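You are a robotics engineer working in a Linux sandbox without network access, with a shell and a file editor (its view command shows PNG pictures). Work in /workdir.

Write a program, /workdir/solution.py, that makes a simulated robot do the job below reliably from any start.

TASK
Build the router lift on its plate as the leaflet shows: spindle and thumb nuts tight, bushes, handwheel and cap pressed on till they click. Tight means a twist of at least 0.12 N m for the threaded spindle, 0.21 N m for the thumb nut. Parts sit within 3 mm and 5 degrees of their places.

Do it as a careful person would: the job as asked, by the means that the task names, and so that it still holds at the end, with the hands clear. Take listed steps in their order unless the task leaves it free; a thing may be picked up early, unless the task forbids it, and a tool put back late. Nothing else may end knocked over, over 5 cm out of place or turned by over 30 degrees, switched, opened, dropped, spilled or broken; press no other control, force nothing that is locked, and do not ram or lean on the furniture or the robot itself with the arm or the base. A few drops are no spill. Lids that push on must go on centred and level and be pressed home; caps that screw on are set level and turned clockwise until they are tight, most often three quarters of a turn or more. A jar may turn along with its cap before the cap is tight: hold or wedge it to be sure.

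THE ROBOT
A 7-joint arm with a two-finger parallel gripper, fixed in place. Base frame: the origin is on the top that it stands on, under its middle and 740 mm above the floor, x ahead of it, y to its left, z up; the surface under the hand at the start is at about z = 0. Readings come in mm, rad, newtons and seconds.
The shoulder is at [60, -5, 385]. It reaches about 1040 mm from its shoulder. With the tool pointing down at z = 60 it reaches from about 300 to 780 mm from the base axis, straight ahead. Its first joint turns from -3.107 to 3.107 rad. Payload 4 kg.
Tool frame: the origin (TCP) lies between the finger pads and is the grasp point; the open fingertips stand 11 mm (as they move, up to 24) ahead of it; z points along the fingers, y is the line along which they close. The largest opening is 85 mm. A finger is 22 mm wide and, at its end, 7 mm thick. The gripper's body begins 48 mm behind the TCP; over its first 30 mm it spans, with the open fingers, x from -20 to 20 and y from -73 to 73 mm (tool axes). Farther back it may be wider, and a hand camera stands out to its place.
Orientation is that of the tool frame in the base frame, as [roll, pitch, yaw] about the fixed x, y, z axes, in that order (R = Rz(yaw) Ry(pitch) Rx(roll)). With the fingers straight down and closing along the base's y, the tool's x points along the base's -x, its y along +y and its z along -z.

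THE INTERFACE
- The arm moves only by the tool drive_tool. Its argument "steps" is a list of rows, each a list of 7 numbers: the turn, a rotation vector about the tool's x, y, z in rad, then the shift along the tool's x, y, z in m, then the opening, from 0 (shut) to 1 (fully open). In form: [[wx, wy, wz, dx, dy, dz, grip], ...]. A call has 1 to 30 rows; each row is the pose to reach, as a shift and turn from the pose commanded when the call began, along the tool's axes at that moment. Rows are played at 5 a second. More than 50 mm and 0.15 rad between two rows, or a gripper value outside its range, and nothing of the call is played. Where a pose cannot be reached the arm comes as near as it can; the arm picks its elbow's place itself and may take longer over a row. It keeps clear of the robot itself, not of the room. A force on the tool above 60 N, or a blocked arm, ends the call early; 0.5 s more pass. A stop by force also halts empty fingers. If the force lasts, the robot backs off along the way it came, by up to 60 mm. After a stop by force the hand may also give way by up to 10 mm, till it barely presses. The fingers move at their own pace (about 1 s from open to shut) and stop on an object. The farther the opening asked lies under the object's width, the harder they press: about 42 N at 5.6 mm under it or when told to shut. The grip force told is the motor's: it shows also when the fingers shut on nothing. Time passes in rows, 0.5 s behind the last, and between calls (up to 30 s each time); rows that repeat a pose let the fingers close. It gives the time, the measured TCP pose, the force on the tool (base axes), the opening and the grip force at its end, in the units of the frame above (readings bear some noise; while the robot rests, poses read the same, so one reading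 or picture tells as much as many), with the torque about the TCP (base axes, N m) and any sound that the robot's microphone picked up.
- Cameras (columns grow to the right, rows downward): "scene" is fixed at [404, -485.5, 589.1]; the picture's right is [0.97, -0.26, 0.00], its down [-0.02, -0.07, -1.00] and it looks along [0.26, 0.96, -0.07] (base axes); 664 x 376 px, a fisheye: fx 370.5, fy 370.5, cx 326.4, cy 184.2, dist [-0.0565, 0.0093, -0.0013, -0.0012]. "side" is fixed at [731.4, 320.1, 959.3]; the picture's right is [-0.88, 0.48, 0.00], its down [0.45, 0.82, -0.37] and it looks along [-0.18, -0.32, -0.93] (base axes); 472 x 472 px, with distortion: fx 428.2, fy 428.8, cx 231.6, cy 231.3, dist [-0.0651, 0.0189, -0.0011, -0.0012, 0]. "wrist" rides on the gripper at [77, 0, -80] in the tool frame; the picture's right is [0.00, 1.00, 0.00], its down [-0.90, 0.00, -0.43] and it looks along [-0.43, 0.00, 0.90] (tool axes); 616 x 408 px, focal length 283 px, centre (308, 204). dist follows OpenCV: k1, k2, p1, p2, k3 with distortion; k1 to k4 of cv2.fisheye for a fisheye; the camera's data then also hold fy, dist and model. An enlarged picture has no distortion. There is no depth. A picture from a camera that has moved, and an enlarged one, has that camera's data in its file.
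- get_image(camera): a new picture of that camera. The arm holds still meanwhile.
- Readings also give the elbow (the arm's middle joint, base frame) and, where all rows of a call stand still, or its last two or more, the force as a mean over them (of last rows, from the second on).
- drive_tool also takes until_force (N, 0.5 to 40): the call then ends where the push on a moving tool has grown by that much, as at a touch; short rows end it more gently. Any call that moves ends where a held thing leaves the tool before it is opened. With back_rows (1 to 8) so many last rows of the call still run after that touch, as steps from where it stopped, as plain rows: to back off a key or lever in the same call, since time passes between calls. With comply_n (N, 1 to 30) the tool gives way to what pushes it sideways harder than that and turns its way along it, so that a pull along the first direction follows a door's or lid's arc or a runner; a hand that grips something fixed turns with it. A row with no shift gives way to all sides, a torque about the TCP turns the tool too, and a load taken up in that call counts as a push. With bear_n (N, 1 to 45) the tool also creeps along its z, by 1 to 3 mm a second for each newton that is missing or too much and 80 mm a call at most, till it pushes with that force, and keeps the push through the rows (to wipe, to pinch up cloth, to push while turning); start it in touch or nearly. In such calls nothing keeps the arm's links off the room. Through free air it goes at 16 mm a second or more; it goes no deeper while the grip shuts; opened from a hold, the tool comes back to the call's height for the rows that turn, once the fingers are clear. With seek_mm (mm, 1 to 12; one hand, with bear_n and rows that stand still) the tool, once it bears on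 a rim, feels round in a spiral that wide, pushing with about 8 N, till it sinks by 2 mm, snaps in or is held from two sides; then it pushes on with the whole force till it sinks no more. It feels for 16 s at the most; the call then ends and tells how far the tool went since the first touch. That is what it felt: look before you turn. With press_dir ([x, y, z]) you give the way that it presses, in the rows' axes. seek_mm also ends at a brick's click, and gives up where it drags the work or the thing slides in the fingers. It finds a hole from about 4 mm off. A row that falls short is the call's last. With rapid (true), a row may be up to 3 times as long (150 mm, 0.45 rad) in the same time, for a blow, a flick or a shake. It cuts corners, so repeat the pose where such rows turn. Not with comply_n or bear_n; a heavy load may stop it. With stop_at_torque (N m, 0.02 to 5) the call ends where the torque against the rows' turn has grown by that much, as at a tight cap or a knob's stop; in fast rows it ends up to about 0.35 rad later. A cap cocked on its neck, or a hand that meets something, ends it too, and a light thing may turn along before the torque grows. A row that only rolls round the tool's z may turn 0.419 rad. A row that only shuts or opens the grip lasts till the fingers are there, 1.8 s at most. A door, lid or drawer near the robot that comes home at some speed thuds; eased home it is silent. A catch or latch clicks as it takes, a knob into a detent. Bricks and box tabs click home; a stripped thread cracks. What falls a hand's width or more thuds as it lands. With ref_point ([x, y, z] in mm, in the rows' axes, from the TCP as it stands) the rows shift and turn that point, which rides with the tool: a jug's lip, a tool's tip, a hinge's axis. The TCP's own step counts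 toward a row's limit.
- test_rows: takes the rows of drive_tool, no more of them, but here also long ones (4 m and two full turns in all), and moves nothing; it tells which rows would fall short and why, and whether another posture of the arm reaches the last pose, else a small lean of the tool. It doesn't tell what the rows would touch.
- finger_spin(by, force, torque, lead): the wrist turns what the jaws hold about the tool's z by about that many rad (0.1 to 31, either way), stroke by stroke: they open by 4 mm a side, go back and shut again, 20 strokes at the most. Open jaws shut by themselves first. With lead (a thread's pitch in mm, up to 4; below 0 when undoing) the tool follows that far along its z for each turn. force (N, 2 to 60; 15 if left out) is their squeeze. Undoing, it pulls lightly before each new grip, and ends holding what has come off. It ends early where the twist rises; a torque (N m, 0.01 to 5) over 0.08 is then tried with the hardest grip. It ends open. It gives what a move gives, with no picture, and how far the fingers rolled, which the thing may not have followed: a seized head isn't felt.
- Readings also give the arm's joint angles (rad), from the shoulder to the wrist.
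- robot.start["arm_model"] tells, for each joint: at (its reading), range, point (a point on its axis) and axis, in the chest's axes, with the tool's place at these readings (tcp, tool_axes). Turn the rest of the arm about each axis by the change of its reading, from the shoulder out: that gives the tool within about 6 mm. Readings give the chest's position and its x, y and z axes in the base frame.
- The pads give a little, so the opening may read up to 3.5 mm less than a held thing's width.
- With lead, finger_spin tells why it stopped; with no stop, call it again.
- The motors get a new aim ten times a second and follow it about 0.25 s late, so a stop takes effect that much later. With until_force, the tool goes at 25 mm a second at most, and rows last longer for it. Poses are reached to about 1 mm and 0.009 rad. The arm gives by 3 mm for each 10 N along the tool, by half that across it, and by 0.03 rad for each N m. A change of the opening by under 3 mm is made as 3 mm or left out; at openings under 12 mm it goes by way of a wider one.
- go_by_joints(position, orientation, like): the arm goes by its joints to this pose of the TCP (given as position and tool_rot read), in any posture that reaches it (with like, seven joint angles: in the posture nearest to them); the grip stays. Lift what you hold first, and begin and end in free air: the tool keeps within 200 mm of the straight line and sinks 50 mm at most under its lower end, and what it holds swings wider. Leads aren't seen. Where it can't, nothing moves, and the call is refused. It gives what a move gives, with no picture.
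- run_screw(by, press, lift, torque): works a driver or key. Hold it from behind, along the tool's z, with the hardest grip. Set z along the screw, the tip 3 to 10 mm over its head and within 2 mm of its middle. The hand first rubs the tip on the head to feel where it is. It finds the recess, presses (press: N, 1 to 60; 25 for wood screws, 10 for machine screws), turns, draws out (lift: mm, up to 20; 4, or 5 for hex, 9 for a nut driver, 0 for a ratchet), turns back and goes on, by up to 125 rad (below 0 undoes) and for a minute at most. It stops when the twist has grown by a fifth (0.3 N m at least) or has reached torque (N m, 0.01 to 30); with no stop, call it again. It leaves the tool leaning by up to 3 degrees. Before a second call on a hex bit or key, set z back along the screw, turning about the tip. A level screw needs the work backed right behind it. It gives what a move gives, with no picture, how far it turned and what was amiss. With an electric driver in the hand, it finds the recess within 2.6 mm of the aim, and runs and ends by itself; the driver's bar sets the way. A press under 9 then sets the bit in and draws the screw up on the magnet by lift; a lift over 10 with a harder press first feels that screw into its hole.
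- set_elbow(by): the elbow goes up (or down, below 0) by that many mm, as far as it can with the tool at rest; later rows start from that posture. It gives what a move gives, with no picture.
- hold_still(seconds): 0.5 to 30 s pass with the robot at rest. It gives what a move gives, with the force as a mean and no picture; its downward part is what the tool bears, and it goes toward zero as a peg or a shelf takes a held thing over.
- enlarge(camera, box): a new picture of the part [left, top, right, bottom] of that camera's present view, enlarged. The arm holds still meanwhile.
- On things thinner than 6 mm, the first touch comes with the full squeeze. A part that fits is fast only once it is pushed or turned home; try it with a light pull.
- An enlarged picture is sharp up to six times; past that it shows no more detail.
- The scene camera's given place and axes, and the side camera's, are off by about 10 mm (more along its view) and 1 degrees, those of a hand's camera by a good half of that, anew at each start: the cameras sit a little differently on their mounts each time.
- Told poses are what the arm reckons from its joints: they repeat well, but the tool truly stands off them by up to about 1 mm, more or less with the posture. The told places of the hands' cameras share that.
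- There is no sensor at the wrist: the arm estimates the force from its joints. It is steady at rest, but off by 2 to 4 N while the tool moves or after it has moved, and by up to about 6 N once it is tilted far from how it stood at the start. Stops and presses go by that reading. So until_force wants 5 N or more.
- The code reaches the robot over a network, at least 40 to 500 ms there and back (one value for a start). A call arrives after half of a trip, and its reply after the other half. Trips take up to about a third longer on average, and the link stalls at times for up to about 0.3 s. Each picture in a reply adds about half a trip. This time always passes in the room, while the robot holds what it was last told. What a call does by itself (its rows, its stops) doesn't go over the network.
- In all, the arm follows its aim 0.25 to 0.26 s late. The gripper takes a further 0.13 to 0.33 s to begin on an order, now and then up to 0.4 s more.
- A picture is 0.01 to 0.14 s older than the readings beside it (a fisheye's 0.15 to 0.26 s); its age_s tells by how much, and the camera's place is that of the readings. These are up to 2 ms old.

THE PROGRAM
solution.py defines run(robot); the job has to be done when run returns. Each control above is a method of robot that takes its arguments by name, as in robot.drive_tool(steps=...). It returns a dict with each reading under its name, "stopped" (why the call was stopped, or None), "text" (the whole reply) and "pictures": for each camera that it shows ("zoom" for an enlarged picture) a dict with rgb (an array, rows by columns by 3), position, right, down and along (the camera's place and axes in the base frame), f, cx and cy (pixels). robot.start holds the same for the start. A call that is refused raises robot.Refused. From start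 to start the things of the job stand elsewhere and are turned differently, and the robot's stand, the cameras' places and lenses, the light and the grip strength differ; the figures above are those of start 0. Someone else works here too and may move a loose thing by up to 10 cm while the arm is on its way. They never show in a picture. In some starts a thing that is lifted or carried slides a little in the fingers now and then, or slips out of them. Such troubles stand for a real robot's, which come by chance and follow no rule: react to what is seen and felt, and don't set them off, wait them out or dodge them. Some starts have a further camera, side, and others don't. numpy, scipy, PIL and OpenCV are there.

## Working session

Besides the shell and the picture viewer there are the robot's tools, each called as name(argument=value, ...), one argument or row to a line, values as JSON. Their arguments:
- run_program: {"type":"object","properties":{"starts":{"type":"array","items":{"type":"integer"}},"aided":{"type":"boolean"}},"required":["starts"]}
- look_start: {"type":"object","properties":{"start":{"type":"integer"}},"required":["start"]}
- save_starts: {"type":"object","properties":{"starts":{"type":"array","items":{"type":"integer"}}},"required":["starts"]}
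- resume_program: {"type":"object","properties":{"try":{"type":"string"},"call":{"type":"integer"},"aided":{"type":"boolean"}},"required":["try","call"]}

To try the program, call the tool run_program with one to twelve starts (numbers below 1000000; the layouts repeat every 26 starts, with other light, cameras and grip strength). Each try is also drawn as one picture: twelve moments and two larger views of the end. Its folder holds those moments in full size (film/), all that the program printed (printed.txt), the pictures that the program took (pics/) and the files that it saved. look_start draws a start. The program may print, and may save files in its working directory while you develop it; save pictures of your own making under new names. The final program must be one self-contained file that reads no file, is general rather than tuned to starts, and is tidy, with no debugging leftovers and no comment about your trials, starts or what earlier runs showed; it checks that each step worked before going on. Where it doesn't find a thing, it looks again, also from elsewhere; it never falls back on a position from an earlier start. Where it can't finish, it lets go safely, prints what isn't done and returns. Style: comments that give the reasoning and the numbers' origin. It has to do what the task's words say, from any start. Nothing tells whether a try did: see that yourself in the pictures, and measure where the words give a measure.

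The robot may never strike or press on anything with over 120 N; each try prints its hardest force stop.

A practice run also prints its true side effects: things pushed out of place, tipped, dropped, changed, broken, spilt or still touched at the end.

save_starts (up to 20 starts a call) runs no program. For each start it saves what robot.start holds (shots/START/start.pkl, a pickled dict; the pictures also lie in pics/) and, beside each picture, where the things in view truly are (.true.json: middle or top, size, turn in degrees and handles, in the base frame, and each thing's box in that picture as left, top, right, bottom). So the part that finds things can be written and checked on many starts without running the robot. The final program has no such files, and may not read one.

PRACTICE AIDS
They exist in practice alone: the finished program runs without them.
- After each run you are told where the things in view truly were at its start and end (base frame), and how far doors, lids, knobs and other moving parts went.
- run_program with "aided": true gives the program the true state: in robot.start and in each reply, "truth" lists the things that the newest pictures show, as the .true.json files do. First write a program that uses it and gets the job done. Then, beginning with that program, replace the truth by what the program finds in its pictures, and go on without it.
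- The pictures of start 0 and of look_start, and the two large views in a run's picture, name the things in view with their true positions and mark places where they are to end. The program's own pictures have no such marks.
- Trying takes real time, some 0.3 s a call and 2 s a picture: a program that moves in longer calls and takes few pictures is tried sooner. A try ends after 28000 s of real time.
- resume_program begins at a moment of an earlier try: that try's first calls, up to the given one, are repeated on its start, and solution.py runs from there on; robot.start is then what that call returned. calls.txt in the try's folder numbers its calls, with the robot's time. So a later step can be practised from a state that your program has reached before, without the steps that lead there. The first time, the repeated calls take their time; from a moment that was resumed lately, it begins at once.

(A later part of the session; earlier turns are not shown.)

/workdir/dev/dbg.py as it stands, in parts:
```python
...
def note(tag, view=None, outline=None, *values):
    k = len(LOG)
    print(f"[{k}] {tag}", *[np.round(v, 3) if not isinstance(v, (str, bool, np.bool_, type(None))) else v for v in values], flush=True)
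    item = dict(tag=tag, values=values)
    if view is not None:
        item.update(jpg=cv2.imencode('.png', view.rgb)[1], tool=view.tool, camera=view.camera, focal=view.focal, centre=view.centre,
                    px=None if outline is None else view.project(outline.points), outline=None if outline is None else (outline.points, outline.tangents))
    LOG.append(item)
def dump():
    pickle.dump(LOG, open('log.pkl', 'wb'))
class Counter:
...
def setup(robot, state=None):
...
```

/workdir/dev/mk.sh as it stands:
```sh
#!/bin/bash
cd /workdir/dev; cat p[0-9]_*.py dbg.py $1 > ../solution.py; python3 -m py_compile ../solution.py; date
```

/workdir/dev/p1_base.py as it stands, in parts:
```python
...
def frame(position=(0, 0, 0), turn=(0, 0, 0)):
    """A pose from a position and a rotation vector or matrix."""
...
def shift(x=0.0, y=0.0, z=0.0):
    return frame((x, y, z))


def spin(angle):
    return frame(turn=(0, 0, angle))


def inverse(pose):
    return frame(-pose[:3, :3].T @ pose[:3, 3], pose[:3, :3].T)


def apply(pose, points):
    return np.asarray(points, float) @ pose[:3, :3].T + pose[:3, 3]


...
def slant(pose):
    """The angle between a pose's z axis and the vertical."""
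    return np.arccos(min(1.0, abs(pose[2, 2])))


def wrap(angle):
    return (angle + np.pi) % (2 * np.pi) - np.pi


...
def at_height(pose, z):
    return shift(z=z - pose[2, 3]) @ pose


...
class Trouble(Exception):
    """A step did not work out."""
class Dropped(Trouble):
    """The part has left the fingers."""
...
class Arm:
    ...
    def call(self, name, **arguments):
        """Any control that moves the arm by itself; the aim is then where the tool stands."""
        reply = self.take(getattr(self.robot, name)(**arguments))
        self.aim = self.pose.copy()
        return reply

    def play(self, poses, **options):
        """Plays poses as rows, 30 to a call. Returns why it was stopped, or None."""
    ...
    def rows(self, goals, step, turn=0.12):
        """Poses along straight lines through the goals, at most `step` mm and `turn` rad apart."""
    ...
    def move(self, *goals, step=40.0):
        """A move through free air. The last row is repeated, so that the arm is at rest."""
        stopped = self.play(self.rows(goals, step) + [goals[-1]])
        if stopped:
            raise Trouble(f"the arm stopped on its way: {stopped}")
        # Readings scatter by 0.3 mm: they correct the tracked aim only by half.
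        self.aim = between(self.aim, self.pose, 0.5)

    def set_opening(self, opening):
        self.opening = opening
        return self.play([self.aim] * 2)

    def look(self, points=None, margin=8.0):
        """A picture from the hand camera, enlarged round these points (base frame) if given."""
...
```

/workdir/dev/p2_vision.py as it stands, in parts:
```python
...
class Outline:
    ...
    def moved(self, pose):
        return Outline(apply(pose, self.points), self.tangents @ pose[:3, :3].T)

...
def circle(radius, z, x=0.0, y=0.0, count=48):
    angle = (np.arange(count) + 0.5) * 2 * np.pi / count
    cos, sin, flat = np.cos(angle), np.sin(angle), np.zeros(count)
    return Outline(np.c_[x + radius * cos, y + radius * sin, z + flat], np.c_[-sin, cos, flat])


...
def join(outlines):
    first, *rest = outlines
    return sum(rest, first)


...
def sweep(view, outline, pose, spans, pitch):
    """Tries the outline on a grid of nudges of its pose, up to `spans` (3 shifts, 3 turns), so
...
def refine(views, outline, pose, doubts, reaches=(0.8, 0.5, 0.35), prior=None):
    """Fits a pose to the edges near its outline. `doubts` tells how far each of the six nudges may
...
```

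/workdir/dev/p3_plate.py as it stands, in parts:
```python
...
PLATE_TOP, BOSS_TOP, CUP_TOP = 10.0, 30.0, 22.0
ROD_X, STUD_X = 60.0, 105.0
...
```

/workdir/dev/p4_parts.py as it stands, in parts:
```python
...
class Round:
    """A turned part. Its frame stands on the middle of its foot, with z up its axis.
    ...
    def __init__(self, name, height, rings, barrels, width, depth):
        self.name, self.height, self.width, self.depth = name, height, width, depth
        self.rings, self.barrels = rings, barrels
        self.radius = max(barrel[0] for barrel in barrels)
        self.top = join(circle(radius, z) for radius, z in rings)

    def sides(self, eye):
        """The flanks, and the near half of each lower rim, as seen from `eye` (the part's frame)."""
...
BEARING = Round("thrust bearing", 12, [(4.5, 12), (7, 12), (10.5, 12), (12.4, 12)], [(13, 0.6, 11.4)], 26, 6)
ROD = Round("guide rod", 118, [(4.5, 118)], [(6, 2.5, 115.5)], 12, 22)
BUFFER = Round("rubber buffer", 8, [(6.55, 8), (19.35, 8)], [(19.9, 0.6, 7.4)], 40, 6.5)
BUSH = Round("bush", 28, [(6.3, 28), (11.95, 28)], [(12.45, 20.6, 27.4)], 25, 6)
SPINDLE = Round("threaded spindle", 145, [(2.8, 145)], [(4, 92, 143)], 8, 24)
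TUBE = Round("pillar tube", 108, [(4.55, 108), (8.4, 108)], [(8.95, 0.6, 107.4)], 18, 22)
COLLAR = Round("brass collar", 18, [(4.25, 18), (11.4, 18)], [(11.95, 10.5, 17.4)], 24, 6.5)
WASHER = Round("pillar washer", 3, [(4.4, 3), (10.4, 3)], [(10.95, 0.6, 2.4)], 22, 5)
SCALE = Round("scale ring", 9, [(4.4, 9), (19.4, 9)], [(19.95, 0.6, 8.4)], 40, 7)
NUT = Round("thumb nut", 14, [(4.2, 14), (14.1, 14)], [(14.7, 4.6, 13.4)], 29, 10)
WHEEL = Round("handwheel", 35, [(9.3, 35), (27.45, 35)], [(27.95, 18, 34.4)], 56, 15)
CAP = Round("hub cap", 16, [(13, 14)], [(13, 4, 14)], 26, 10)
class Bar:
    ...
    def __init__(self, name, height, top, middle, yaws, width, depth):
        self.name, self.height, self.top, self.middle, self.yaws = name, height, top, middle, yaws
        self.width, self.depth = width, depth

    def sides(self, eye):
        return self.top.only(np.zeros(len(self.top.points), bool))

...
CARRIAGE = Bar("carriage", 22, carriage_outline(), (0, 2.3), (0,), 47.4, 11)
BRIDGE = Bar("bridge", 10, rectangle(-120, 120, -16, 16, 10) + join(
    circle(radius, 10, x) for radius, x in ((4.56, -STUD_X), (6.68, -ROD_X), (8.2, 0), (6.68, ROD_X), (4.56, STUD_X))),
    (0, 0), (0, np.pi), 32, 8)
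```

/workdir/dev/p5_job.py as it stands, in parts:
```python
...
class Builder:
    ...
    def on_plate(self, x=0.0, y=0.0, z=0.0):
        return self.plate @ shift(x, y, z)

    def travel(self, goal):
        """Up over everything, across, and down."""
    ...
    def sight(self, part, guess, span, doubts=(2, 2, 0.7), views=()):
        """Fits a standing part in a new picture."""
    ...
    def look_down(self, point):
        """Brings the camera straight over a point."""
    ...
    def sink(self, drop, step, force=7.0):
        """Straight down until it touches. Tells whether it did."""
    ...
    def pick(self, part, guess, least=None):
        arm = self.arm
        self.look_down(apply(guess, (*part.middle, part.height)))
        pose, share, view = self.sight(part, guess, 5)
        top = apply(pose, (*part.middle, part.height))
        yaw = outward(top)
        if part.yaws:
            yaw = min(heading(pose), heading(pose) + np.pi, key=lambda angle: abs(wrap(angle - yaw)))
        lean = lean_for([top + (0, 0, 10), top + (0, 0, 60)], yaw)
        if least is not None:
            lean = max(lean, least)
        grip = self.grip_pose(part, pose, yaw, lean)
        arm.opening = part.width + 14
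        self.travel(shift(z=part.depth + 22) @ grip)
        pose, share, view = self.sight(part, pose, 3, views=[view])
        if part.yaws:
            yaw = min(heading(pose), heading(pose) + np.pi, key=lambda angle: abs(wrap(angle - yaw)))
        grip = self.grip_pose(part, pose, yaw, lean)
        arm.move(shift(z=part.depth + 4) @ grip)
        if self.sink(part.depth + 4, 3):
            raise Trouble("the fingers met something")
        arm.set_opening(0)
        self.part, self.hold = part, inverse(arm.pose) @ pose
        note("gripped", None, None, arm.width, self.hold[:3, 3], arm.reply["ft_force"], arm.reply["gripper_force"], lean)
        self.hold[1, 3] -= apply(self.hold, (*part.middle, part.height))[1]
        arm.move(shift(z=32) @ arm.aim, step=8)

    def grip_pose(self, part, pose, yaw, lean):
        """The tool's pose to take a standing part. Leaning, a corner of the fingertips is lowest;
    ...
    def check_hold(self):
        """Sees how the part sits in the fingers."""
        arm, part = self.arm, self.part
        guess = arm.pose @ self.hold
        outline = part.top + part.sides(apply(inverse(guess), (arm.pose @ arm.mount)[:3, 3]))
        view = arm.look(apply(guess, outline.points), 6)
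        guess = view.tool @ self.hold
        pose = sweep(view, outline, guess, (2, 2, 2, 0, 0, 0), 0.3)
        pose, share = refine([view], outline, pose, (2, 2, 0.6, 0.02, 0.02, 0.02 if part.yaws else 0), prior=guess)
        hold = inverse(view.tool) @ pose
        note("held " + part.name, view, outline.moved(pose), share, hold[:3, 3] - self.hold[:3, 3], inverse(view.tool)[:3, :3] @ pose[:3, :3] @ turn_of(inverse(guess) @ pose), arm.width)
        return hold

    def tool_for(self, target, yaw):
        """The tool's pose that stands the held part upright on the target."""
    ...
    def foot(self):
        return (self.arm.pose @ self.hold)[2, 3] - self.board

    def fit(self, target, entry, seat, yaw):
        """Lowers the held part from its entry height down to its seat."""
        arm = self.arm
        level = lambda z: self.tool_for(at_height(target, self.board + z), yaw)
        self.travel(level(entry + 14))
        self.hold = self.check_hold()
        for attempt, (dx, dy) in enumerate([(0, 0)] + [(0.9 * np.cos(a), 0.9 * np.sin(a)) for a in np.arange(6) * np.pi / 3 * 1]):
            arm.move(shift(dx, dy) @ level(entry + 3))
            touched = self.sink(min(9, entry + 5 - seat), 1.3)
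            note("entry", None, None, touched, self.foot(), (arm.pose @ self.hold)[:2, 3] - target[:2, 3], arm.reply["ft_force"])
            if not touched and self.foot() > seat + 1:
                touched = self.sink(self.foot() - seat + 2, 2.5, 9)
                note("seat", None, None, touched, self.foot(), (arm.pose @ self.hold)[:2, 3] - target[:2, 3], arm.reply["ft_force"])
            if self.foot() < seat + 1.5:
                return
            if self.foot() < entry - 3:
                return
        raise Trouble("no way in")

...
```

```bash
cd /workdir/dev; python3 - <<'E'
s=open('p4_parts.py').read()
s=s.replace('''        self.top = join(circle(radius, z) for radius, z in rings)
''','''        self.top = join(circle(radius, z) for radius, z in rings)
        self.rim = circle(*rings[-1])
''')
s=s.replace('''        self.width, self.depth = width, depth

    def sides(self, eye):
        return''','''        self.width, self.depth, self.rim = width, depth, top

    def sides(self, eye):
        return''')
s=s.replace('[(4, 92, 143)], 8, 24)','[(4, 0, 27), (6, 30, 90), (4, 94, 143)], 8, 24)')
s+='''
CUP = Round("cup", CUP_TOP, [(13.3, CUP_TOP), (16.4, CUP_TOP)], [(17, 10, 21)], 0, 0)
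BOSS = Round("boss", BOSS_TOP, [(6.25, BOSS_TOP), (19.35, BOSS_TOP)], [(20, 10, 29)], 0, 0)
STUD = Round("stud", 140, [(3.05, 140)], [(4, 10, 139)], 0, 0)
'''
open('p4_parts.py','w').write(s)
s=open('p5_job.py').read()
a=s.index('    def fit(')
s=s[:a]+'''    def fit(self, mouth, seat, yaw, last=None):
        """Lowers the held part: its foot goes in at `mouth` and on down to `seat`."""
        arm = self.arm
        entry, floor = mouth[2, 3] - self.board, seat[2, 3] - self.board
        self.travel(self.tool_for(shift(z=14) @ mouth, yaw))
        self.hold = self.check_hold()
        tries = [(0, 0)] + [(r * np.cos(a), r * np.sin(a)) for r, n in ((1.0, 6), (2.0, 10)) for a in np.arange(n) * 2 * np.pi / n]
        for dx, dy in tries:
            arm.move(self.tool_for(shift(dx, dy, 3) @ mouth, yaw))
            touched = self.sink(min(10, entry + 5 - floor), 1.3)
            note("entry", None, None, touched, self.foot(), (arm.pose @ self.hold)[:2, 3] - mouth[:2, 3], arm.reply["ft_force"])
            if self.foot() < max(entry - 3, floor + 1.3):
                break
        else:
            raise Trouble("no way in")
        if self.foot() > floor + 1.3:
            goal = self.tool_for(shift(z=-2) @ seat, yaw)
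            touched = arm.play(arm.rows([goal], 3) + [goal], until_force=10)
            note("seat", None, None, bool(touched), self.foot(), (arm.pose @ self.hold)[:2, 3] - seat[:2, 3], arm.reply["ft_force"])

    def press(self, seat):
        arm = self.arm
        for force in (30, 38):
            self.sink(self.foot() - seat + 0.45 * force, 1.2, force)
            note("press", None, None, self.foot(), arm.reply["ft_force"])
            if "snap" in arm.reply["text"] or "click" in arm.reply["text"]:
                return
        raise Trouble("no click")

    def screw(self, pitch, torque):
        arm, part = self.arm, self.part
        if slant(arm.aim) > 0.03:
            axis = shift(*(arm.aim @ self.hold)[:3, 3])
            start = shift(z=-1) @ arm.aim
            stopped = arm.play([axis @ shift(z=-pitch * a / 2 / np.pi) @ spin(-a) @ inverse(axis) @ start for a in np.arange(0, 1.6, 0.1)])
            note("started", None, None, stopped, self.foot(), arm.reply["ft_force"])
            standing = frame((arm.pose @ self.hold)[:3, 3])
            self.release(part.depth + 22)
            arm.move(shift(z=part.depth + 22) @ self.grip_pose(part, standing, self.front, 0))
            standing = self.sight(part, standing, 8)[0]
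            arm.move(shift(z=part.depth + 4) @ self.grip_pose(part, standing, self.front, 0))
            self.sink(part.depth + 4, 3)
            self.part, self.hold = part, inverse(arm.pose) @ standing
        for _ in range(3):
            reply = arm.call("finger_spin", by=31, force=40, torque=torque, lead=pitch)
            note("spun", None, None, reply["stopped"], self.foot(), reply["fingers rolled"])
            if reply["stopped"] and "torque asked" in reply["stopped"]:
                return

    def release(self, rise=30):
        arm = self.arm
        arm.set_opening(self.part.width + 10)
        self.part = self.hold = None
        arm.move(shift(z=rise) @ arm.aim, step=15)

    def measure(self, thing, x, z, span=5):
        guess = self.on_plate(x, 0, z)
        self.look_down(apply(guess, (0, 0, thing.height)))
        return self.sight(thing, guess, span)[0]

    def seated(self, part, place):
        view = self.arm.look(apply(place, part.rim.points), 10)
        pose = sweep(view, part.rim, place, (1.5, 1.5, 6, 0, 0, 0), 0.3)
        pose, share = refine([view], part.rim, pose, (0.7, 0.7, 4, 0, 0, 0.02 if part.yaws else 0), prior=place)
        note("seated " + part.name, view, part.rim.moved(pose), share, (inverse(place) @ pose)[:3, 3])

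    def straighten(self, x):
        for _ in range(3):
            rod, place = self.measure(ROD, x, 10, 6), self.on_plate(x, 0, 10)
            off = (rod - place)[:2, 3]
            if np.linalg.norm(off) < 1.1:
                return
            yaw = np.arctan2(off[1], off[0]) + np.pi / 2
            yaw = min(yaw, yaw + np.pi, key=lambda angle: abs(wrap(angle - self.front)))
            self.arm.opening = 30
            grip = shift(z=ROD.depth - 8) @ self.grip_pose(ROD, place, yaw, 0)
            self.travel(shift(z=16) @ grip)
            self.sink(16, 3)
            self.arm.set_opening(0)
            self.arm.set_opening(30)

    def install(self, part, tray, x, seat, guide, guide_z, finish=None, stop=None, entry=None):
        place = self.on_plate(x, 0, seat)
        if part is BRIDGE:
            self.straighten(-ROD_X)
            self.straighten(ROD_X)
        if part.yaws:
            mouth = self.on_plate(x, 0, guide.height + guide_z)
        else:
            mouth = at_height(self.measure(guide, x, guide_z), self.board + (entry or guide.height + guide_z))
        self.pick(part, self.on_plate(*tray, 0 if part not in (WASHER, BRIDGE) else 12 if part is WASHER else 8), 0.15 if part is CARRIAGE else None)
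        yaw = self.front + np.sign(x) * np.pi / 4
        if part is BRIDGE:
            self.skyline = 180
        self.fit(mouth, self.on_plate(x, 0, stop or seat), yaw)
        if finish == "press":
            self.press(seat)
        elif finish:
            self.screw(*finish)
        self.skyline = max(self.skyline, seat + part.height)
        self.release(max(30, (mouth[2, 3] + 30) - self.arm.pose[2, 3]))
        self.seated(part, place)


STEPS = [
    (BEARING, (-180, -110), 0, 18, CUP, 0),
    (ROD, (195, 40), -ROD_X, 10, BOSS, 0),
    (ROD, (255, 40), ROD_X, 10, BOSS, 0),
    (BUFFER, (-250, -110), -ROD_X, 30, ROD, 10, None, 62),
    (BUFFER, (-320, -110), ROD_X, 30, ROD, 10, None, 62),
    (CARRIAGE, (-265, 35), 0, 38, ROD, 10),
    (BUSH, (-250, -180), -ROD_X, 40, ROD, 10, "press"),
    (BUSH, (-320, -180), ROD_X, 40, ROD, 10, "press"),
    (SPINDLE, (315, 40), 0, 20, CARRIAGE, 38, (3.0, 0.2), 32),
    (TUBE, (195, -30), -STUD_X, 10, STUD, 0),
    (TUBE, (255, -30), STUD_X, 10, STUD, 0),
    (BRIDGE, (0, -150), 0, 118, STUD, 0),
    (COLLAR, (-180, -170), 0, 118, SPINDLE, 20),
    (WASHER, (195, -95), -STUD_X, 128, STUD, 0, None, 130),
    (WASHER, (255, -95), STUD_X, 128, STUD, 0, None, 130),
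    (SCALE, (190, -170), 0, 136, SPINDLE, 20),
    (NUT, (325, -95), -STUD_X, 131, STUD, 0, (1.25, 0.3), 139),
    (NUT, (325, -30), STUD_X, 131, STUD, 0, (1.25, 0.3), 139),
    (WHEEL, (265, -170), 0, 145, SPINDLE, 20, "press"),
    (CAP, (340, -170), 0, 176, WHEEL, 145, "press", 179),
]
'''
s=s.replace('''        self.travel(shift(z=part.depth + 22) @ grip)
        pose, share, view = self.sight(part, pose, 3, views=[view])
''','''        self.travel(shift(z=part.depth + 22) @ grip)
        pose, share, view = self.sight(part, pose, 3, views=[view])
        if share < 0.35:
            note("lost", arm.look())
            raise Trouble("not there")
''')
s=s.replace('''        return hold

''','''        if share < 0.35 or arm.width < part.width - 4:
            note("lost hold", arm.look())
            raise Dropped("gone")
        return hold

''')
open('p5_job.py','w').write(s)
E
cat > t8.py <<'E'
def run(robot):
  robot=Counter(robot)
  t0=time.time()
  try:
    arm,b=setup(robot)
    for k,step in enumerate(STEPS):
        print('STEP',k,step[0].name,'call',robot.n,'t',arm.reply['time_s'],'real',round(time.time()-t0),flush=True)
        b.install(*step)
    arm.move(at_height(arm.aim,330)); note('end',arm.look())
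  finally: dump()
E
./mk.sh t8.py
```

```text
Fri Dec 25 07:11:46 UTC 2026
```

run_program(
  starts=[0,2,3,4,5,6],
)

```text
start 0: the program crashed; ended at 769 s after 264 calls; force stops 0; side effects: none; picture: runs/016_start0/film.png
truly, at the start (base frame, mm): lift carriage middle [657.0, -241.0, 31.0], turned 135.0 degrees; lift bridge middle [576.0, 53.0, 33.0], turned 135.0 degrees; thrust bearing middle [675.0, -102.0, 26.0], turned 135.0 degrees; brass collar middle [718.0, -60.0, 29.0], turned 135.0 degrees; scale ring middle [456.0, 202.0, 24.0], turned 135.0 degrees; guide rod middle [304.0, 57.0, 79.0], turned 135.0 degrees; rubber buffer middle [725.0, -152.0, 24.0], turned 135.0 degrees; pillar tube middle [354.0, 106.0, 74.0], turned 135.0 degrees; pillar washer middle [399.0, 152.0, 33.0], turned 135.0 degrees; guide rod middle [262.0, 99.0, 79.0], turned 135.0 degrees; rubber buffer middle [774.0, -201.0, 24.0], turned 135.0 degrees; pillar tube middle [311.0, 149.0, 74.0], turned 135.0 degrees; pillar washer middle [357.0, 195.0, 33.0], turned 135.0 degrees; threaded spindle middle [219.0, 142.0, 92.0], turned 135.0 degrees; handwheel middle [403.0, 255.0, 37.0], turned 135.0 degrees; hub cap middle [350.0, 308.0, 28.0], turned 135.0 degrees
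truly, at the end (base frame, mm): lift carriage middle [495.0, -29.0, 69.0], turned 134.0 degrees; lift bridge middle [471.0, -53.0, 143.0], turned -45.0 degrees; thrust bearing middle [470.0, -53.0, 44.0], turned -171.0 degrees; brass collar middle [718.0, -60.0, 29.0], turned 135.0 degrees; scale ring middle [456.0, 202.0, 24.0], turned 135.0 degrees; guide rod middle [513.0, -95.0, 89.0], turned 122.0 degrees; rubber buffer middle [513.0, -96.0, 54.0], turned 147.0 degrees; pillar tube middle [545.0, -127.0, 84.0], turned 114.0 degrees; pillar washer middle [399.0, 152.0, 33.0], turned 135.0 degrees; guide rod middle [428.0, -10.0, 89.0], turned -160.0 degrees; rubber buffer middle [428.0, -11.0, 54.0], turned -119.0 degrees; pillar tube middle [397.0, 21.0, 84.0], turned -165.0 degrees; pillar washer middle [357.0, 195.0, 33.0], turned 135.0 degrees; threaded spindle middle [470.0, -53.0, 112.0], turned 152.0 degrees; handwheel middle [403.0, 255.0, 37.0], turned 135.0 degrees; hub cap middle [350.0, 308.0, 28.0], turned 135.0 degrees
1.0 [-0.055 -0.143 -0.143] 0.0
[98] sight pillar tube 0.948 [-0.017  0.    -0.018] 0.0
[99] gripped 17.2 [ -0.85   -0.083 110.054] [-1.  -0.1  2.8] 41.5 -0.0
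[100] held pillar tube 0.867 [ 0.061 -0.259 -0.216] [ 0.001  0.001 -0.   ] 17.2
[101] entry False 133.524 [-0.351 -0.215] [-0.3 -1.3  2. ]
[102] seat False 10.024 [0.585 0.102] [-1.7 -0.9  8.7]
[103] seated pillar tube 0.521 [-0.222 -0.922  0.802]
STEP 11 bridge call 231 t 689.6 real 971
[104] sight guide rod 1.0 [ 0.871  2.465 -0.035] 0.0
[105] sight guide rod 1.0 [-0.166  0.255 -0.062] 0.0
[106] sight guide rod 1.0 [ 0.013 -1.588 -0.076] 0.0
[107] sight guide rod 1.0 [-0.394 -0.649 -0.099] 0.0
[108] sight bridge 0.785 [-0.136  0.05  -0.097] -0.0
[109] sight bridge 0.777 [-0.035 -0.102 -0.216] 0.0
[110] gripped 32.0 [ 0.362 -0.348 26.037] [-0.3  0.1  1.6] 41.6 -0.0
[111] held bridge 0.529 [-0.007 -0.311 -0.406] [-0.002  0.001 -0.001] 32.0
[112] entry False 133.127 [ 0.7   -0.408] [0.5 0.2 1.9]
[113] seat False 118.426 [ 0.507 -0.228] [-1.6 -0.2  6.9]
[114] seated bridge 0.684 [-0.686 -0.397  0.184]
STEP 12 brass collar call 263 t 765.3 real 1049
   <264 drive_tool> out of reach, approached as far as the arm can: row 9 (row 9: joint 6, 7 at its end (1 is at the shoulder); short by 2.0 mm and 0.122 rad)
Traceback (most recent call last):
  File "solution.py", line 895, in run
    b.install(*step)
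    ~~~~~~~~~^^^^^^^
  File "solution.py", line 815, in install
    mouth = at_height(self.measure(guide, x, guide_z), self.board + (entry or guide.height + guide_z))
                      ~~~~~~~~~~~~^^^^^^^^^^^^^^^^^^^
  File "solution.py", line 783, in measure
    self.look_down(apply(guess, (0, 0, thing.height)))
    ~~~~~~~~~~~~~~^^^^^^^^^^^^^^^^^^^^^^^^^^^^^^^^^^^^
  File "solution.py", line 647, in look_down
    self.travel(pose)
    ~~~~~~~~~~~^^^^^^
  File "solution.py", line 625, in travel
    arm.move(within_reach(first), start, start, end, end, within_reach(last), goal, step=40 if self.part is None else 30)
    ~~~~~~~~^^^^^^^^^^^^^^^^^^^^^^^^^^^^^^^^^^^^^^^^^^^^^^^^^^^^^^^^^^^^^^^^^^^^^^^^^^^^^^^^^^^^^^^^^^^^^^^^^^^^^^^^^^^^^
  File "solution.py", line 149, in move
    raise Trouble(f"the arm stopped on its way: {stopped}")
<run_path>.Trouble: the arm stopped on its way: out of reach

start 2: the program crashed; ended at 765 s after 272 calls; force stops 0; side effects: none; picture: runs/016_start2/film.png
truly, at the start (base frame, mm): lift carriage middle [693.0, -134.0, 31.0], turned 135.0 degrees; lift bridge middle [612.0, 159.0, 33.0], turned 135.0 degrees; thrust bearing middle [711.0, 4.0, 26.0], turned 135.0 degrees; brass collar middle [753.0, 46.0, 29.0], turned 135.0 degrees; scale ring middle [491.0, 308.0, 24.0], turned 135.0 degrees; guide rod middle [339.0, 163.0, 79.0], turned 135.0 degrees; rubber buffer middle [760.0, -46.0, 24.0], turned 135.0 degrees; pillar tube middle [389.0, 212.0, 74.0], turned 135.0 degrees; pillar washer middle [435.0, 258.0, 33.0], turned 135.0 degrees; guide rod middle [297.0, 205.0, 79.0], turned 135.0 degrees; rubber buffer middle [810.0, -95.0, 24.0], turned 135.0 degrees; pillar tube middle [346.0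, 255.0, 74.0], turned 135.0 degrees; pillar washer middle [392.0, 301.0, 33.0], turned 135.0 degrees; threaded spindle middle [254.0, 248.0, 92.0], turned 135.0 degrees; handwheel middle [438.0, 361.0, 37.0], turned 135.0 degrees; hub cap middle [385.0, 414.0, 28.0], turned 135.0 degrees
truly, at the end (base frame, mm): lift carriage middle [530.0, 77.0, 69.0], turned 134.0 degrees; lift bridge middle [506.0, 53.0, 143.0], turned 135.0 degrees; thrust bearing middle [505.0, 53.0, 44.0], turned 179.0 degrees; brass collar middle [760.0, 27.0, 31.0], turned -159.0 degrees; scale ring middle [491.0, 308.0, 24.0], turned 135.0 degrees; guide rod middle [548.0, 11.0, 89.0], turned 105.0 degrees; rubber buffer middle [548.0, 10.0, 54.0], turned 146.0 degrees; pillar tube middle [579.0, -21.0, 84.0], turned 116.0 degrees; pillar washer middle [435.0, 258.0, 33.0], turned 135.0 degrees; guide rod middle [463.0, 96.0, 89.0], turned -176.0 degrees; rubber buffer middle [463.0, 96.0, 54.0], turned -130.0 degrees; pillar tube middle [431.0, 128.0, 84.0], turned -177.0 degrees; pillar washer middle [392.0, 301.0, 33.0], turned 135.0 degrees; threaded spindle middle [506.0, 53.0, 112.0], turned 138.0 degrees; handwheel middle [438.0, 361.0, 37.0], turned 135.0 degrees; hub cap middle [385.0, 414.0, 28.0], turned 135.0 degrees
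 tube 0.688 [ 0.739 -0.096  0.268] 0.0
[97] gripped 17.9 [ -0.597   0.233 111.094] [ 1.7  0.3 -0.6] 40.9 -0.0
[98] held pillar tube 0.928 [ 0.494 -0.02  -0.091] [0.002 0.001 0.   ] 17.9
[99] entry False 132.78 [0.638 0.83 ] [ 1.3  2.  -1.7]
[100] seat False 10.281 [-0.287  0.112] [0.1 0.4 5.1]
[101] seated pillar tube 0.521 [-0.232 -0.45   1.588]
STEP 11 bridge call 224 t 659.6 real 951
[102] sight guide rod 1.0 [-0.34   1.704  0.013] 0.0
[103] sight guide rod 1.0 [-0.447  1.104  0.043] 0.0
[104] sight guide rod 1.0 [-0.155  0.674  0.   ] 0.0
[105] sight guide rod 1.0 [-0.87  -1.115  0.053] 0.0
[106] sight guide rod 1.0 [-0.19  -0.016  0.05 ] 0.0
[107] sight bridge 0.886 [0.288 0.275 0.119] -0.0
[108] sight bridge 0.738 [ 0.026 -0.012  0.351] -0.0
[109] gripped 32.0 [ 0.782  0.676 26.201] [-1.7  1.8  3.3] 40.6 -0.0
[110] held bridge 0.5 [-1.935  0.147  0.224] [-0.003 -0.002  0.002] 32.0
[111] entry False 132.647 [-0.164  0.158] [-0.8 -0.2 -2.8]
[112] seat False 118.351 [ 0.534 -0.084] [0.7 2.3 4. ]
[113] seated bridge 0.678 [-0.546 -0.106 -0.006]
STEP 12 brass collar call 262 t 743.9 real 1030
[114] sight threaded spindle 1.0 [-0.732 -0.021  0.005] 0.0
[115] sight brass collar 1.0 [ 0.642 -1.228  0.11 ] 0.0
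[116] sight brass collar 0.781 [ 0.027 -0.032 -0.207] 0.0
[117] gripped 24.0 [-0.092 -0.315 36.376] [-0.4  1.8  0. ] 40.7 -0.0
   <272 drive_tool> stopped in row 5: the held thing left the tool; the commanded pose is now the measured one
Traceback (most recent call last):
  File "solution.py", line 895, in run
    b.install(*step)
    ~~~~~~~~~^^^^^^^
  File "solution.py", line 816, in install
    self.pick(part, self.on_plate(*tray, 0 if part not in (WASHER, BRIDGE) else 12 if part is WASHER else 8), 0.15 if part is CARRIAGE else None)
    ~~~~~~~~~^^^^^^^^^^^^^^^^^^^^^^^^^^^^^^^^^^^^^^^^^^^^^^^^^^^^^^^^^^^^^^^^^^^^^^^^^^^^^^^^^^^^^^^^^^^^^^^^^^^^^^^^^^^^^^^^^^^^^^^^^^^^^^^^^^^^
  File "solution.py", line 686, in pick
    arm.move(shift(z=32) @ arm.aim, step=8)
    ~~~~~~~~^^^^^^^^^^^^^^^^^^^^^^^^^^^^^^^
  File "solution.py", line 149, in move
    raise Trouble(f"the arm stopped on its way: {stopped}")
<run_path>.Trouble: the arm stopped on its way: stopped in row 5: the held thing left the tool; the commanded pose is now the measured one

start 3: the program crashed; ended at 83 s after 49 calls; force stops 0; side effects: none; picture: runs/016_start3/film.png
truly, at the start (base frame, mm): lift carriage middle [693.0, -276.0, 31.0], turned 135.0 degrees; lift bridge middle [612.0, 18.0, 33.0], turned 135.0 degrees; thrust bearing middle [711.0, -138.0, 26.0], turned 135.0 degrees; brass collar middle [753.0, -95.0, 29.0], turned 135.0 degrees; scale ring middle [491.0, 166.0, 24.0], turned 135.0 degrees; guide rod middle [339.0, 21.0, 79.0], turned 135.0 degrees; rubber buffer middle [760.0, -187.0, 24.0], turned 135.0 degrees; pillar tube middle [389.0, 71.0, 74.0], turned 135.0 degrees; pillar washer middle [435.0, 117.0, 33.0], turned 135.0 degrees; guide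 rod middle [297.0, 64.0, 79.0], turned 135.0 degrees; rubber buffer middle [810.0, -237.0, 24.0], turned 135.0 degrees; pillar tube middle [346.0, 113.0, 74.0], turned 135.0 degrees; pillar washer middle [392.0, 159.0, 33.0], turned 135.0 degrees; threaded spindle middle [255.0, 106.0, 92.0], turned 135.0 degrees; handwheel middle [438.0, 219.0, 37.0], turned 135.0 degrees; hub cap middle [385.0, 272.0, 28.0], turned 135.0 degrees
truly, at the end (base frame, mm): lift carriage middle [693.0, -276.0, 31.0], turned 135.0 degrees; lift bridge middle [612.0, 18.0, 33.0], turned 135.0 degrees; thrust bearing middle [505.0, -88.0, 44.0], turned -168.0 degrees; brass collar middle [753.0, -95.0, 29.0], turned 135.0 degrees; scale ring middle [491.0, 166.0, 24.0], turned 135.0 degrees; guide rod middle [340.0, 21.0, 79.0], turned 127.0 degrees; rubber buffer middle [760.0, -187.0, 24.0], turned 135.0 degrees; pillar tube middle [389.0, 71.0, 74.0], turned 135.0 degrees; pillar washer middle [435.0, 117.0, 33.0], turned 135.0 degrees; guide rod middle [297.0, 64.0, 79.0], turned 135.0 degrees; rubber buffer middle [810.0, -237.0, 24.0], turned 135.0 degrees; pillar tube middle [346.0, 113.0, 74.0], turned 135.0 degrees; pillar washer middle [392.0, 159.0, 33.0], turned 135.0 degrees; threaded spindle middle [255.0, 106.0, 92.0], turned 135.0 degrees; handwheel middle [438.0, 219.0, 37.0], turned 135.0 degrees; hub cap middle [385.0, 272.0, 28.0], turned 135.0 degrees
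 0.293]
[5] calib 0.872 [ 0.046 -0.222  0.197]
[6] calib 0.836 [ 0.449  0.373 -0.234]
[7] calib 0.884 [-0.089 -0.463 -0.021]
[8] calib 0.961 [-0.083  0.415  0.052]
[9] calib 0.967 [0.497 0.064 0.159]
[10] mount [-3.73   3.234  1.878 -0.006  0.002  0.003  5.804  2.734  1.097 -0.003  0.    -0.003]
STATE ([[-0.706177, -0.708032, -0.002244, 505.868075], [0.708035, -0.706174, -0.002024, -88.70174], [-0.000152, -0.003018, 0.999995, 18.775979], [0.0, 0.0, 0.0, 1.0]], [[-0.001585, -0.899825, -0.436248, 73.272862], [0.999995, -0.002635, 0.001802, -3.73029], [-0.002771, -0.436243, 0.899824, -79.197269], [0.0, 0.0, 0.0, 1.0]]) call 22
STEP 0 thrust bearing call 22 t 36.8 real 33
[11] sight cup 1.0 [-0.231  0.277  0.154] 0.0
[12] sight thrust bearing 1.0 [-0.058  0.016 -0.378] 0.0
[13] sight thrust bearing 1.0 [-0.047  0.072  0.255] 0.0
[14] gripped 26.0 [-0.184 -0.575 30.488] [-2.2  0.9 -0.4] 43.9 -0.0
[15] held thrust bearing 0.948 [-0.283  0.411  0.253] [-0.002 -0.008 -0.   ] 26.0
[16] entry True 18.08 [-0.025 -0.089] [-2.8  1.1 -1.7]
[17] seated thrust bearing 1.0 [-0.172 -0.222  0.755]
STEP 1 guide rod call 39 t 65.8 real 58
[18] sight boss 1.0 [-0.085  0.214  0.084] 0.0
[19] sight guide rod 1.0 [-0.272 -0.12   0.041] 0.0
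[20] sight guide rod 1.0 [ 0.044 -0.021  0.731] 0.0
[21] gripped 12.0 [ -0.498   0.436 120.3  ] [1.1 1.3 0.4] 44.5 -0.0
   <49 drive_tool> stopped in row 5: the held thing left the tool; the commanded pose is now the measured one
Traceback (most recent call last):
  File "solution.py", line 895, in run
    b.install(*step)
    ~~~~~~~~~^^^^^^^
  File "solution.py", line 816, in install
    self.pick(part, self.on_plate(*tray, 0 if part not in (WASHER, BRIDGE) else 12 if part is WASHER else 8), 0.15 if part is CARRIAGE else None)
    ~~~~~~~~~^^^^^^^^^^^^^^^^^^^^^^^^^^^^^^^^^^^^^^^^^^^^^^^^^^^^^^^^^^^^^^^^^^^^^^^^^^^^^^^^^^^^^^^^^^^^^^^^^^^^^^^^^^^^^^^^^^^^^^^^^^^^^^^^^^^^
  File "solution.py", line 686, in pick
    arm.move(shift(z=32) @ arm.aim, step=8)
    ~~~~~~~~^^^^^^^^^^^^^^^^^^^^^^^^^^^^^^^
  File "solution.py", line 149, in move
    raise Trouble(f"the arm stopped on its way: {stopped}")
<run_path>.Trouble: the arm stopped on its way: stopped in row 5: the held thing left the tool; the commanded pose is now the measured one

start 4: the program crashed; ended at 284 s after 144 calls; force stops 1, the hardest at 61 N; side effects: rl bush0 is still touched; picture: runs/016_start4/film.png
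truly, at the start (base frame, mm): lift carriage middle [728.0, -170.0, 31.0], turned 135.0 degrees; lift bridge middle [647.0, 124.0, 33.0], turned 135.0 degrees; thrust bearing middle [746.0, -32.0, 26.0], turned 135.0 degrees; brass collar middle [788.0, 11.0, 29.0], turned 135.0 degrees; scale ring middle [527.0, 272.0, 24.0], turned 135.0 degrees; guide rod middle [375.0, 127.0, 79.0], turned 135.0 degrees; rubber buffer middle [795.0, -81.0, 24.0], turned 135.0 degrees; pillar tube middle [424.0, 177.0, 74.0], turned 135.0 degrees; pillar washer middle [470.0, 223.0, 33.0], turned 135.0 degrees; guide rod middle [332.0, 170.0, 79.0], turned 135.0 degrees; rubber buffer middle [845.0, -131.0, 24.0], turned 135.0 degrees; pillar tube middle [382.0, 219.0, 74.0], turned 135.0 degrees; pillar washer middle [428.0, 265.0, 33.0], turned 135.0 degrees; threaded spindle middle [290.0, 212.0, 92.0], turned 135.0 degrees; handwheel middle [474.0, 325.0, 37.0], turned 135.0 degrees; hub cap middle [421.0, 378.0, 28.0], turned 135.0 degrees
truly, at the end (base frame, mm): lift carriage middle [565.0, 42.0, 68.0], turned 136.0 degrees; lift bridge middle [647.0, 124.0, 33.0], turned 135.0 degrees; thrust bearing middle [541.0, 17.0, 44.0], turned -177.0 degrees; brass collar middle [788.0, 11.0, 29.0], turned 135.0 degrees; scale ring middle [527.0, 272.0, 24.0], turned 135.0 degrees; guide rod middle [584.0, -25.0, 89.0], turned 111.0 degrees; rubber buffer middle [584.0, -25.0, 54.0], turned 140.0 degrees; pillar tube middle [424.0, 177.0, 74.0], turned 135.0 degrees; pillar washer middle [470.0, 223.0, 33.0], turned 135.0 degrees; guide rod middle [499.0, 60.0, 89.0], turned -167.0 degrees; rubber buffer middle [499.0, 60.0, 54.0], turned -121.0 degrees; pillar tube middle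 [382.0, 219.0, 74.0], turned 135.0 degrees; pillar washer middle [428.0, 265.0, 33.0], turned 135.0 degrees; threaded spindle middle [290.0, 212.0, 92.0], turned 135.0 degrees; handwheel middle [474.0, 325.0, 37.0], turned 135.0 degrees; hub cap middle [421.0, 378.0, 28.0], turned 135.0 degrees
7 0.1
[38] held rubber buffer 0.906 [ 0.324 -0.09  -0.644] [-0.002 -0.009 -0.   ] 39.7
[39] entry False 121.354 [-0.058 -0.321] [-0.8  1.9 -0.5]
[40] seat False 59.556 [0.149 0.336] [ 0.4  2.5 -1.1]
[41] seated rubber buffer 0.792 [-1.423 -0.831  5.235]
STEP 4 rubber buffer call 93 t 170.2 real 164
[42] sight guide rod 1.0 [-0.179 -1.006 -0.015] 0.0
[43] sight rubber buffer 0.948 [-0.253  0.298  0.254] 0.0
[44] sight rubber buffer 0.906 [-0.054  0.053  0.237] 0.0
[45] gripped 39.7 [-5.79   0.019 25.317] [-1.2  1.5  0.9] 36.3 0.3
[46] held rubber buffer 0.888 [ 0.478 -0.117 -0.327] [-0.003 -0.01  -0.001] 39.7
[47] entry False 120.793 [-0.209 -0.127] [ 1.   3.1 -1.5]
[48] seat False 60.093 [0.348 0.168] [ 0.7  3.1 -0.7]
[49] seated rubber buffer 0.771 [ 0.831 -1.058  5.719]
STEP 5 carriage call 111 t 206.5 real 203
[50] sight carriage 0.659 [-0.004  0.327  0.161] 0.001
[51] sight carriage 0.734 [-0.12   0.179  0.363] -0.001
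[52] gripped 48.4 [-6.603 -2.448 33.138] [-0.6  1.7 -0.5] 36.6 0.15
[53] held carriage 0.769 [ 0.278  0.266 -0.392] [-0.007  0.001  0.006] 48.4
[54] entry False 121.306 [ 0.388 -0.346] [-0.3  1.  -2.4]
[55] seat False 38.716 [ 0.503 -0.172] [-1.3  1.7  4.4]
[56] seated carriage 0.772 [-0.446 -0.156  0.211]
STEP 6 bush call 127 t 243.4 real 238
[57] sight guide rod 1.0 [-0.013 -0.307  0.019] 0.0
[58] sight bush 1.0 [-0.136 -0.033 -0.317] 0.0
[59] sight bush 0.964 [-0.03   0.066  0.573] 0.0
[60] gripped 24.8 [-10.869   0.17   46.172] [ 0.2  2.7 -1.4] 37.3 0.25
[61] held bush 0.922 [ 0.335 -0.214 -0.014] [ 0.003 -0.001  0.001] 24.8
[62] entry False 120.094 [-0.199  0.483] [ 0.   1.3 -1.7]
[63] seat True 42.295 [ 0.975 -0.165] [-0.7  3.   0.8]
[64] press 40.105 [-8.1  3.2 25.4]
   <144 drive_tool> stops so far: 1, the hardest at 61 N
   <144 drive_tool> stopped in row 16: the force on the tool passed its limit at 61 N (the readings are from after the stop); the commanded pose is now the measured one
[65] press 40.397 [-3.5  3.5  5.7]
Traceback (most recent call last):
  File "solution.py", line 895, in run
    b.install(*step)
    ~~~~~~~~~^^^^^^^
  File "solution.py", line 822, in install
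    self.press(seat)
    ~~~~~~~~~~^^^^^^
  File "solution.py", line 753, in press
    raise Trouble("no click")
<run_path>.Trouble: no click

start 5: the program crashed; ended at 291 s after 144 calls; force stops 0; side effects: rl carriage is still touched; rl bush0 is still touched; picture: runs/016_start5/film.png
truly, at the start (base frame, mm): lift carriage middle [728.0, -241.0, 31.0], turned 135.0 degrees; lift bridge middle [647.0, 53.0, 33.0], turned 135.0 degrees; thrust bearing middle [746.0, -103.0, 26.0], turned 135.0 degrees; brass collar middle [788.0, -60.0, 29.0], turned 135.0 degrees; scale ring middle [527.0, 202.0, 24.0], turned 135.0 degrees; guide rod middle [375.0, 57.0, 79.0], turned 135.0 degrees; rubber buffer middle [795.0, -152.0, 24.0], turned 135.0 degrees; pillar tube middle [424.0, 106.0, 74.0], turned 135.0 degrees; pillar washer middle [470.0, 152.0, 33.0], turned 135.0 degrees; guide rod middle [332.0, 99.0, 79.0], turned 135.0 degrees; rubber buffer middle [845.0, -202.0, 24.0], turned 135.0 degrees; pillar tube middle [382.0, 148.0, 74.0], turned 135.0 degrees; pillar washer middle [428.0, 194.0, 33.0], turned 135.0 degrees; threaded spindle middle [290.0, 141.0, 92.0], turned 135.0 degrees; handwheel middle [474.0, 255.0, 37.0], turned 135.0 degrees; hub cap middle [421.0, 308.0, 28.0], turned 135.0 degrees
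truly, at the end (base frame, mm): lift carriage middle [566.0, -29.0, 68.0], turned 136.0 degrees; lift bridge middle [647.0, 53.0, 33.0], turned 135.0 degrees; thrust bearing middle [541.0, -53.0, 44.0], turned -171.0 degrees; brass collar middle [788.0, -60.0, 29.0], turned 135.0 degrees; scale ring middle [527.0, 202.0, 24.0], turned 135.0 degrees; guide rod middle [585.0, -96.0, 89.0], turned 126.0 degrees; rubber buffer middle [584.0, -95.0, 53.0], turned 146.0 degrees; pillar tube middle [424.0, 106.0, 74.0], turned 135.0 degrees; pillar washer middle [470.0, 152.0, 33.0], turned 135.0 degrees; guide rod middle [499.0, -11.0, 89.0], turned -155.0 degrees; rubber buffer middle [498.0, -10.0, 54.0], turned -119.0 degrees; pillar tube middle [382.0, 148.0, 74.0], turned 135.0 degrees; pillar washer middle [428.0, 194.0, 33.0], turned 135.0 degrees; threaded spindle middle [290.0, 141.0, 92.0], turned 135.0 degrees; handwheel middle [474.0, 255.0, 37.0], turned 135.0 degrees; hub cap middle [421.0, 308.0, 28.0], turned 135.0 degrees
real 138
[34] sight guide rod 1.0 [ 0.351 -0.627  0.119] 0.0
[35] sight rubber buffer 1.0 [-0.352  1.242  0.101] 0.0
[36] sight rubber buffer 0.641 [-0.236  0.623  0.303] 0.0
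[37] gripped 39.9 [-4.866 -0.434 24.952] [-0.6 -0.1  1.6] 45.6 0.15
[38] held rubber buffer 0.913 [-0.019 -0.055 -0.087] [-0.003 -0.006 -0.   ] 39.9
[39] entry False 120.712 [-0.126  0.146] [-1.1  0.7  1.3]
[40] seat False 60.512 [0.153 0.444] [-0.9  1.8  0.2]
[41] seated rubber buffer 0.792 [-0.603 -1.624  5.199]
STEP 4 rubber buffer call 93 t 175.6 real 170
[42] sight guide rod 1.0 [ 0.34  -0.809  0.088] 0.0
[43] sight rubber buffer 0.979 [-0.699  2.091  0.054] 0.0
[44] sight rubber buffer 0.729 [-0.046  0.11   0.845] 0.0
[45] gripped 39.9 [-6.312  0.147 25.176] [-0.4  0.   1.9] 46.1 0.35
[46] held rubber buffer 0.935 [-0.126  0.021  0.186] [ 0.    -0.012  0.   ] 39.9
[47] entry False 120.717 [-0.189 -0.149] [ 0.   0.3 -0.4]
[48] seat False 59.817 [ 0.123 -0.229] [ 0.  -0.7  0. ]
[49] seated rubber buffer 0.604 [ 0.828 -1.331  3.154]
STEP 5 carriage call 111 t 212.1 real 205
[50] sight carriage 0.62 [0.888 1.274 0.173] -0.0
[51] sight carriage 0.534 [-0.237  0.412 -0.258] -0.003
[52] gripped 48.0 [-6.24  -2.743 33.096] [-1.7  0.8  0.4] 43.9 0.15
[53] held carriage 0.724 [ 0.675  0.053 -0.372] [-0.01   0.002  0.022] 48.0
[54] entry False 121.056 [0.204 0.429] [-1.5  0.9 -2.2]
[55] seat False 38.451 [0.007 0.399] [0.1 1.6 3.7]
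[56] seated carriage 0.733 [ 0.049 -0.374  0.043]
STEP 6 bush call 127 t 249.1 real 241
[57] sight guide rod 1.0 [ 0.599 -0.586  0.145] 0.0
[58] sight bush 1.0 [-0.931  1.586 -0.296] 0.0
[59] sight bush 0.771 [-0.248  0.476 -0.157] 0.0
[60] gripped 24.9 [-11.802  -0.34   45.938] [-0.4  1.3  1.9] 45.9 0.3
[61] held bush 0.875 [-0.023  0.083 -0.468] [-0.004 -0.007 -0.001] 24.9
[62] entry False 120.715 [0.263 0.022] [-1.2 -0.1  0.2]
[63] seat True 59.115 [0.397 0.02 ] [-1.1 -0.4  0.5]
[64] press 39.522 [-7.8  2.  24.1]
[65] press 39.439 [-16.4   4.1  52.8]
Traceback (most recent call last):
  File "solution.py", line 895, in run
    b.install(*step)
    ~~~~~~~~~^^^^^^^
  File "solution.py", line 822, in install
    self.press(seat)
    ~~~~~~~~~~^^^^^^
  File "solution.py", line 753, in press
    raise Trouble("no click")
<run_path>.Trouble: no click

start 6: the program crashed; ended at 543 s after 187 calls; force stops 0; side effects: none; picture: runs/016_start6/film.png
truly, at the start (base frame, mm): lift carriage middle [728.0, -170.0, 31.0], turned 135.0 degrees; lift bridge middle [647.0, 124.0, 33.0], turned 135.0 degrees; thrust bearing middle [746.0, -32.0, 26.0], turned 135.0 degrees; brass collar middle [788.0, 11.0, 29.0], turned 135.0 degrees; scale ring middle [527.0, 272.0, 24.0], turned 135.0 degrees; guide rod middle [375.0, 127.0, 79.0], turned 135.0 degrees; rubber buffer middle [795.0, -81.0, 24.0], turned 135.0 degrees; pillar tube middle [424.0, 177.0, 74.0], turned 135.0 degrees; pillar washer middle [470.0, 223.0, 33.0], turned 135.0 degrees; guide rod middle [332.0, 170.0, 79.0], turned 135.0 degrees; rubber buffer middle [845.0, -131.0, 24.0], turned 135.0 degrees; pillar tube middle [382.0, 219.0, 74.0], turned 135.0 degrees; pillar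 washer middle [428.0, 265.0, 33.0], turned 135.0 degrees; threaded spindle middle [290.0, 212.0, 92.0], turned 135.0 degrees; handwheel middle [474.0, 325.0, 37.0], turned 135.0 degrees; hub cap middle [421.0, 378.0, 28.0], turned 135.0 degrees
truly, at the end (base frame, mm): lift carriage middle [566.0, 42.0, 69.0], turned 134.0 degrees; lift bridge middle [647.0, 124.0, 33.0], turned 135.0 degrees; thrust bearing middle [541.0, 18.0, 44.0], turned -178.0 degrees; brass collar middle [788.0, 11.0, 29.0], turned 135.0 degrees; scale ring middle [527.0, 272.0, 24.0], turned 135.0 degrees; guide rod middle [582.0, -25.0, 89.0], turned 111.0 degrees; rubber buffer middle [583.0, -25.0, 54.0], turned 137.0 degrees; pillar tube middle [424.0, 177.0, 74.0], turned 135.0 degrees; pillar washer middle [470.0, 223.0, 33.0], turned 135.0 degrees; guide rod middle [499.0, 62.0, 89.0], turned -169.0 degrees; rubber buffer middle [498.0, 61.0, 54.0], turned -126.0 degrees; pillar tube middle [382.0, 219.0, 74.0], turned 135.0 degrees; pillar washer middle [428.0, 265.0, 33.0], turned 135.0 degrees; threaded spindle middle [541.0, 18.0, 112.0], turned 151.0 degrees; handwheel middle [474.0, 325.0, 37.0], turned 135.0 degrees; hub cap middle [421.0, 378.0, 28.0], turned 135.0 degrees
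] press 39.88 [-1.3  0.   0.6]
[74] seated bush 0.667 [-0.015  0.46   3.883]
STEP 8 threaded spindle call 165 t 313.8 real 350
[75] sight carriage 0.484 [-0.146  0.555 -0.32 ] 0.003
[76] sight threaded spindle 1.0 [-0.187 -0.428 -0.002] 0.0
[77] sight threaded spindle 1.0 [-0.013  0.012  0.675] 0.0
[78] gripped 8.0 [  0.1    -0.427 145.76 ] [ 0.1  1.3 -0.3] 36.9 -0.0
[79] held threaded spindle 0.617 [-0.544  0.065  0.234] [ 0.    -0.004 -0.   ] 8.0
[80] entry False 53.358 [-0.008  0.137] [ 0.3  1.3 -1.6]
[81] seat False 32.558 [-0.493 -0.486] [-1.5  1.4  4.8]
   <181 finger_spin> fingers rolled: 16.93
   <181 finger_spin> strokes: 6
[82] spun None 28.08 16.93
   <182 finger_spin> fingers rolled: 8.203
   <182 finger_spin> strokes: 5
   <182 finger_spin> stopped: it turns too hard, or the strokes slip, at about 0.15 N m
[83] spun it turns too hard, or the strokes slip, at about 0.15 N m 24.073 8.203
   <183 finger_spin> fingers rolled: 13.439
   <183 finger_spin> strokes: 5
[84] spun None 24.569 13.439
[85] seated threaded spindle 0.938 [ 0.215 -0.72   0.246]
STEP 9 pillar tube call 186 t 539.9 real 810
   <187 drive_tool> out of reach, approached as far as the arm can: row 9 (row 9: joint 6, 7 at its end (1 is at the shoulder); short by 3.0 mm and 0.14 rad)
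Traceback (most recent call last):
  File "solution.py", line 895, in run
    b.install(*step)
    ~~~~~~~~~^^^^^^^
  File "solution.py", line 815, in install
    mouth = at_height(self.measure(guide, x, guide_z), self.board + (entry or guide.height + guide_z))
                      ~~~~~~~~~~~~^^^^^^^^^^^^^^^^^^^
  File "solution.py", line 783, in measure
    self.look_down(apply(guess, (0, 0, thing.height)))
    ~~~~~~~~~~~~~~^^^^^^^^^^^^^^^^^^^^^^^^^^^^^^^^^^^^
  File "solution.py", line 647, in look_down
    self.travel(pose)
    ~~~~~~~~~~~^^^^^^
  File "solution.py", line 625, in travel
    arm.move(within_reach(first), start, start, end, end, within_reach(last), goal, step=40 if self.part is None else 30)
    ~~~~~~~~^^^^^^^^^^^^^^^^^^^^^^^^^^^^^^^^^^^^^^^^^^^^^^^^^^^^^^^^^^^^^^^^^^^^^^^^^^^^^^^^^^^^^^^^^^^^^^^^^^^^^^^^^^^^^
  File "solution.py", line 149, in move
    raise Trouble(f"the arm stopped on its way: {stopped}")
<run_path>.Trouble: the arm stopped on its way: out of reach
```

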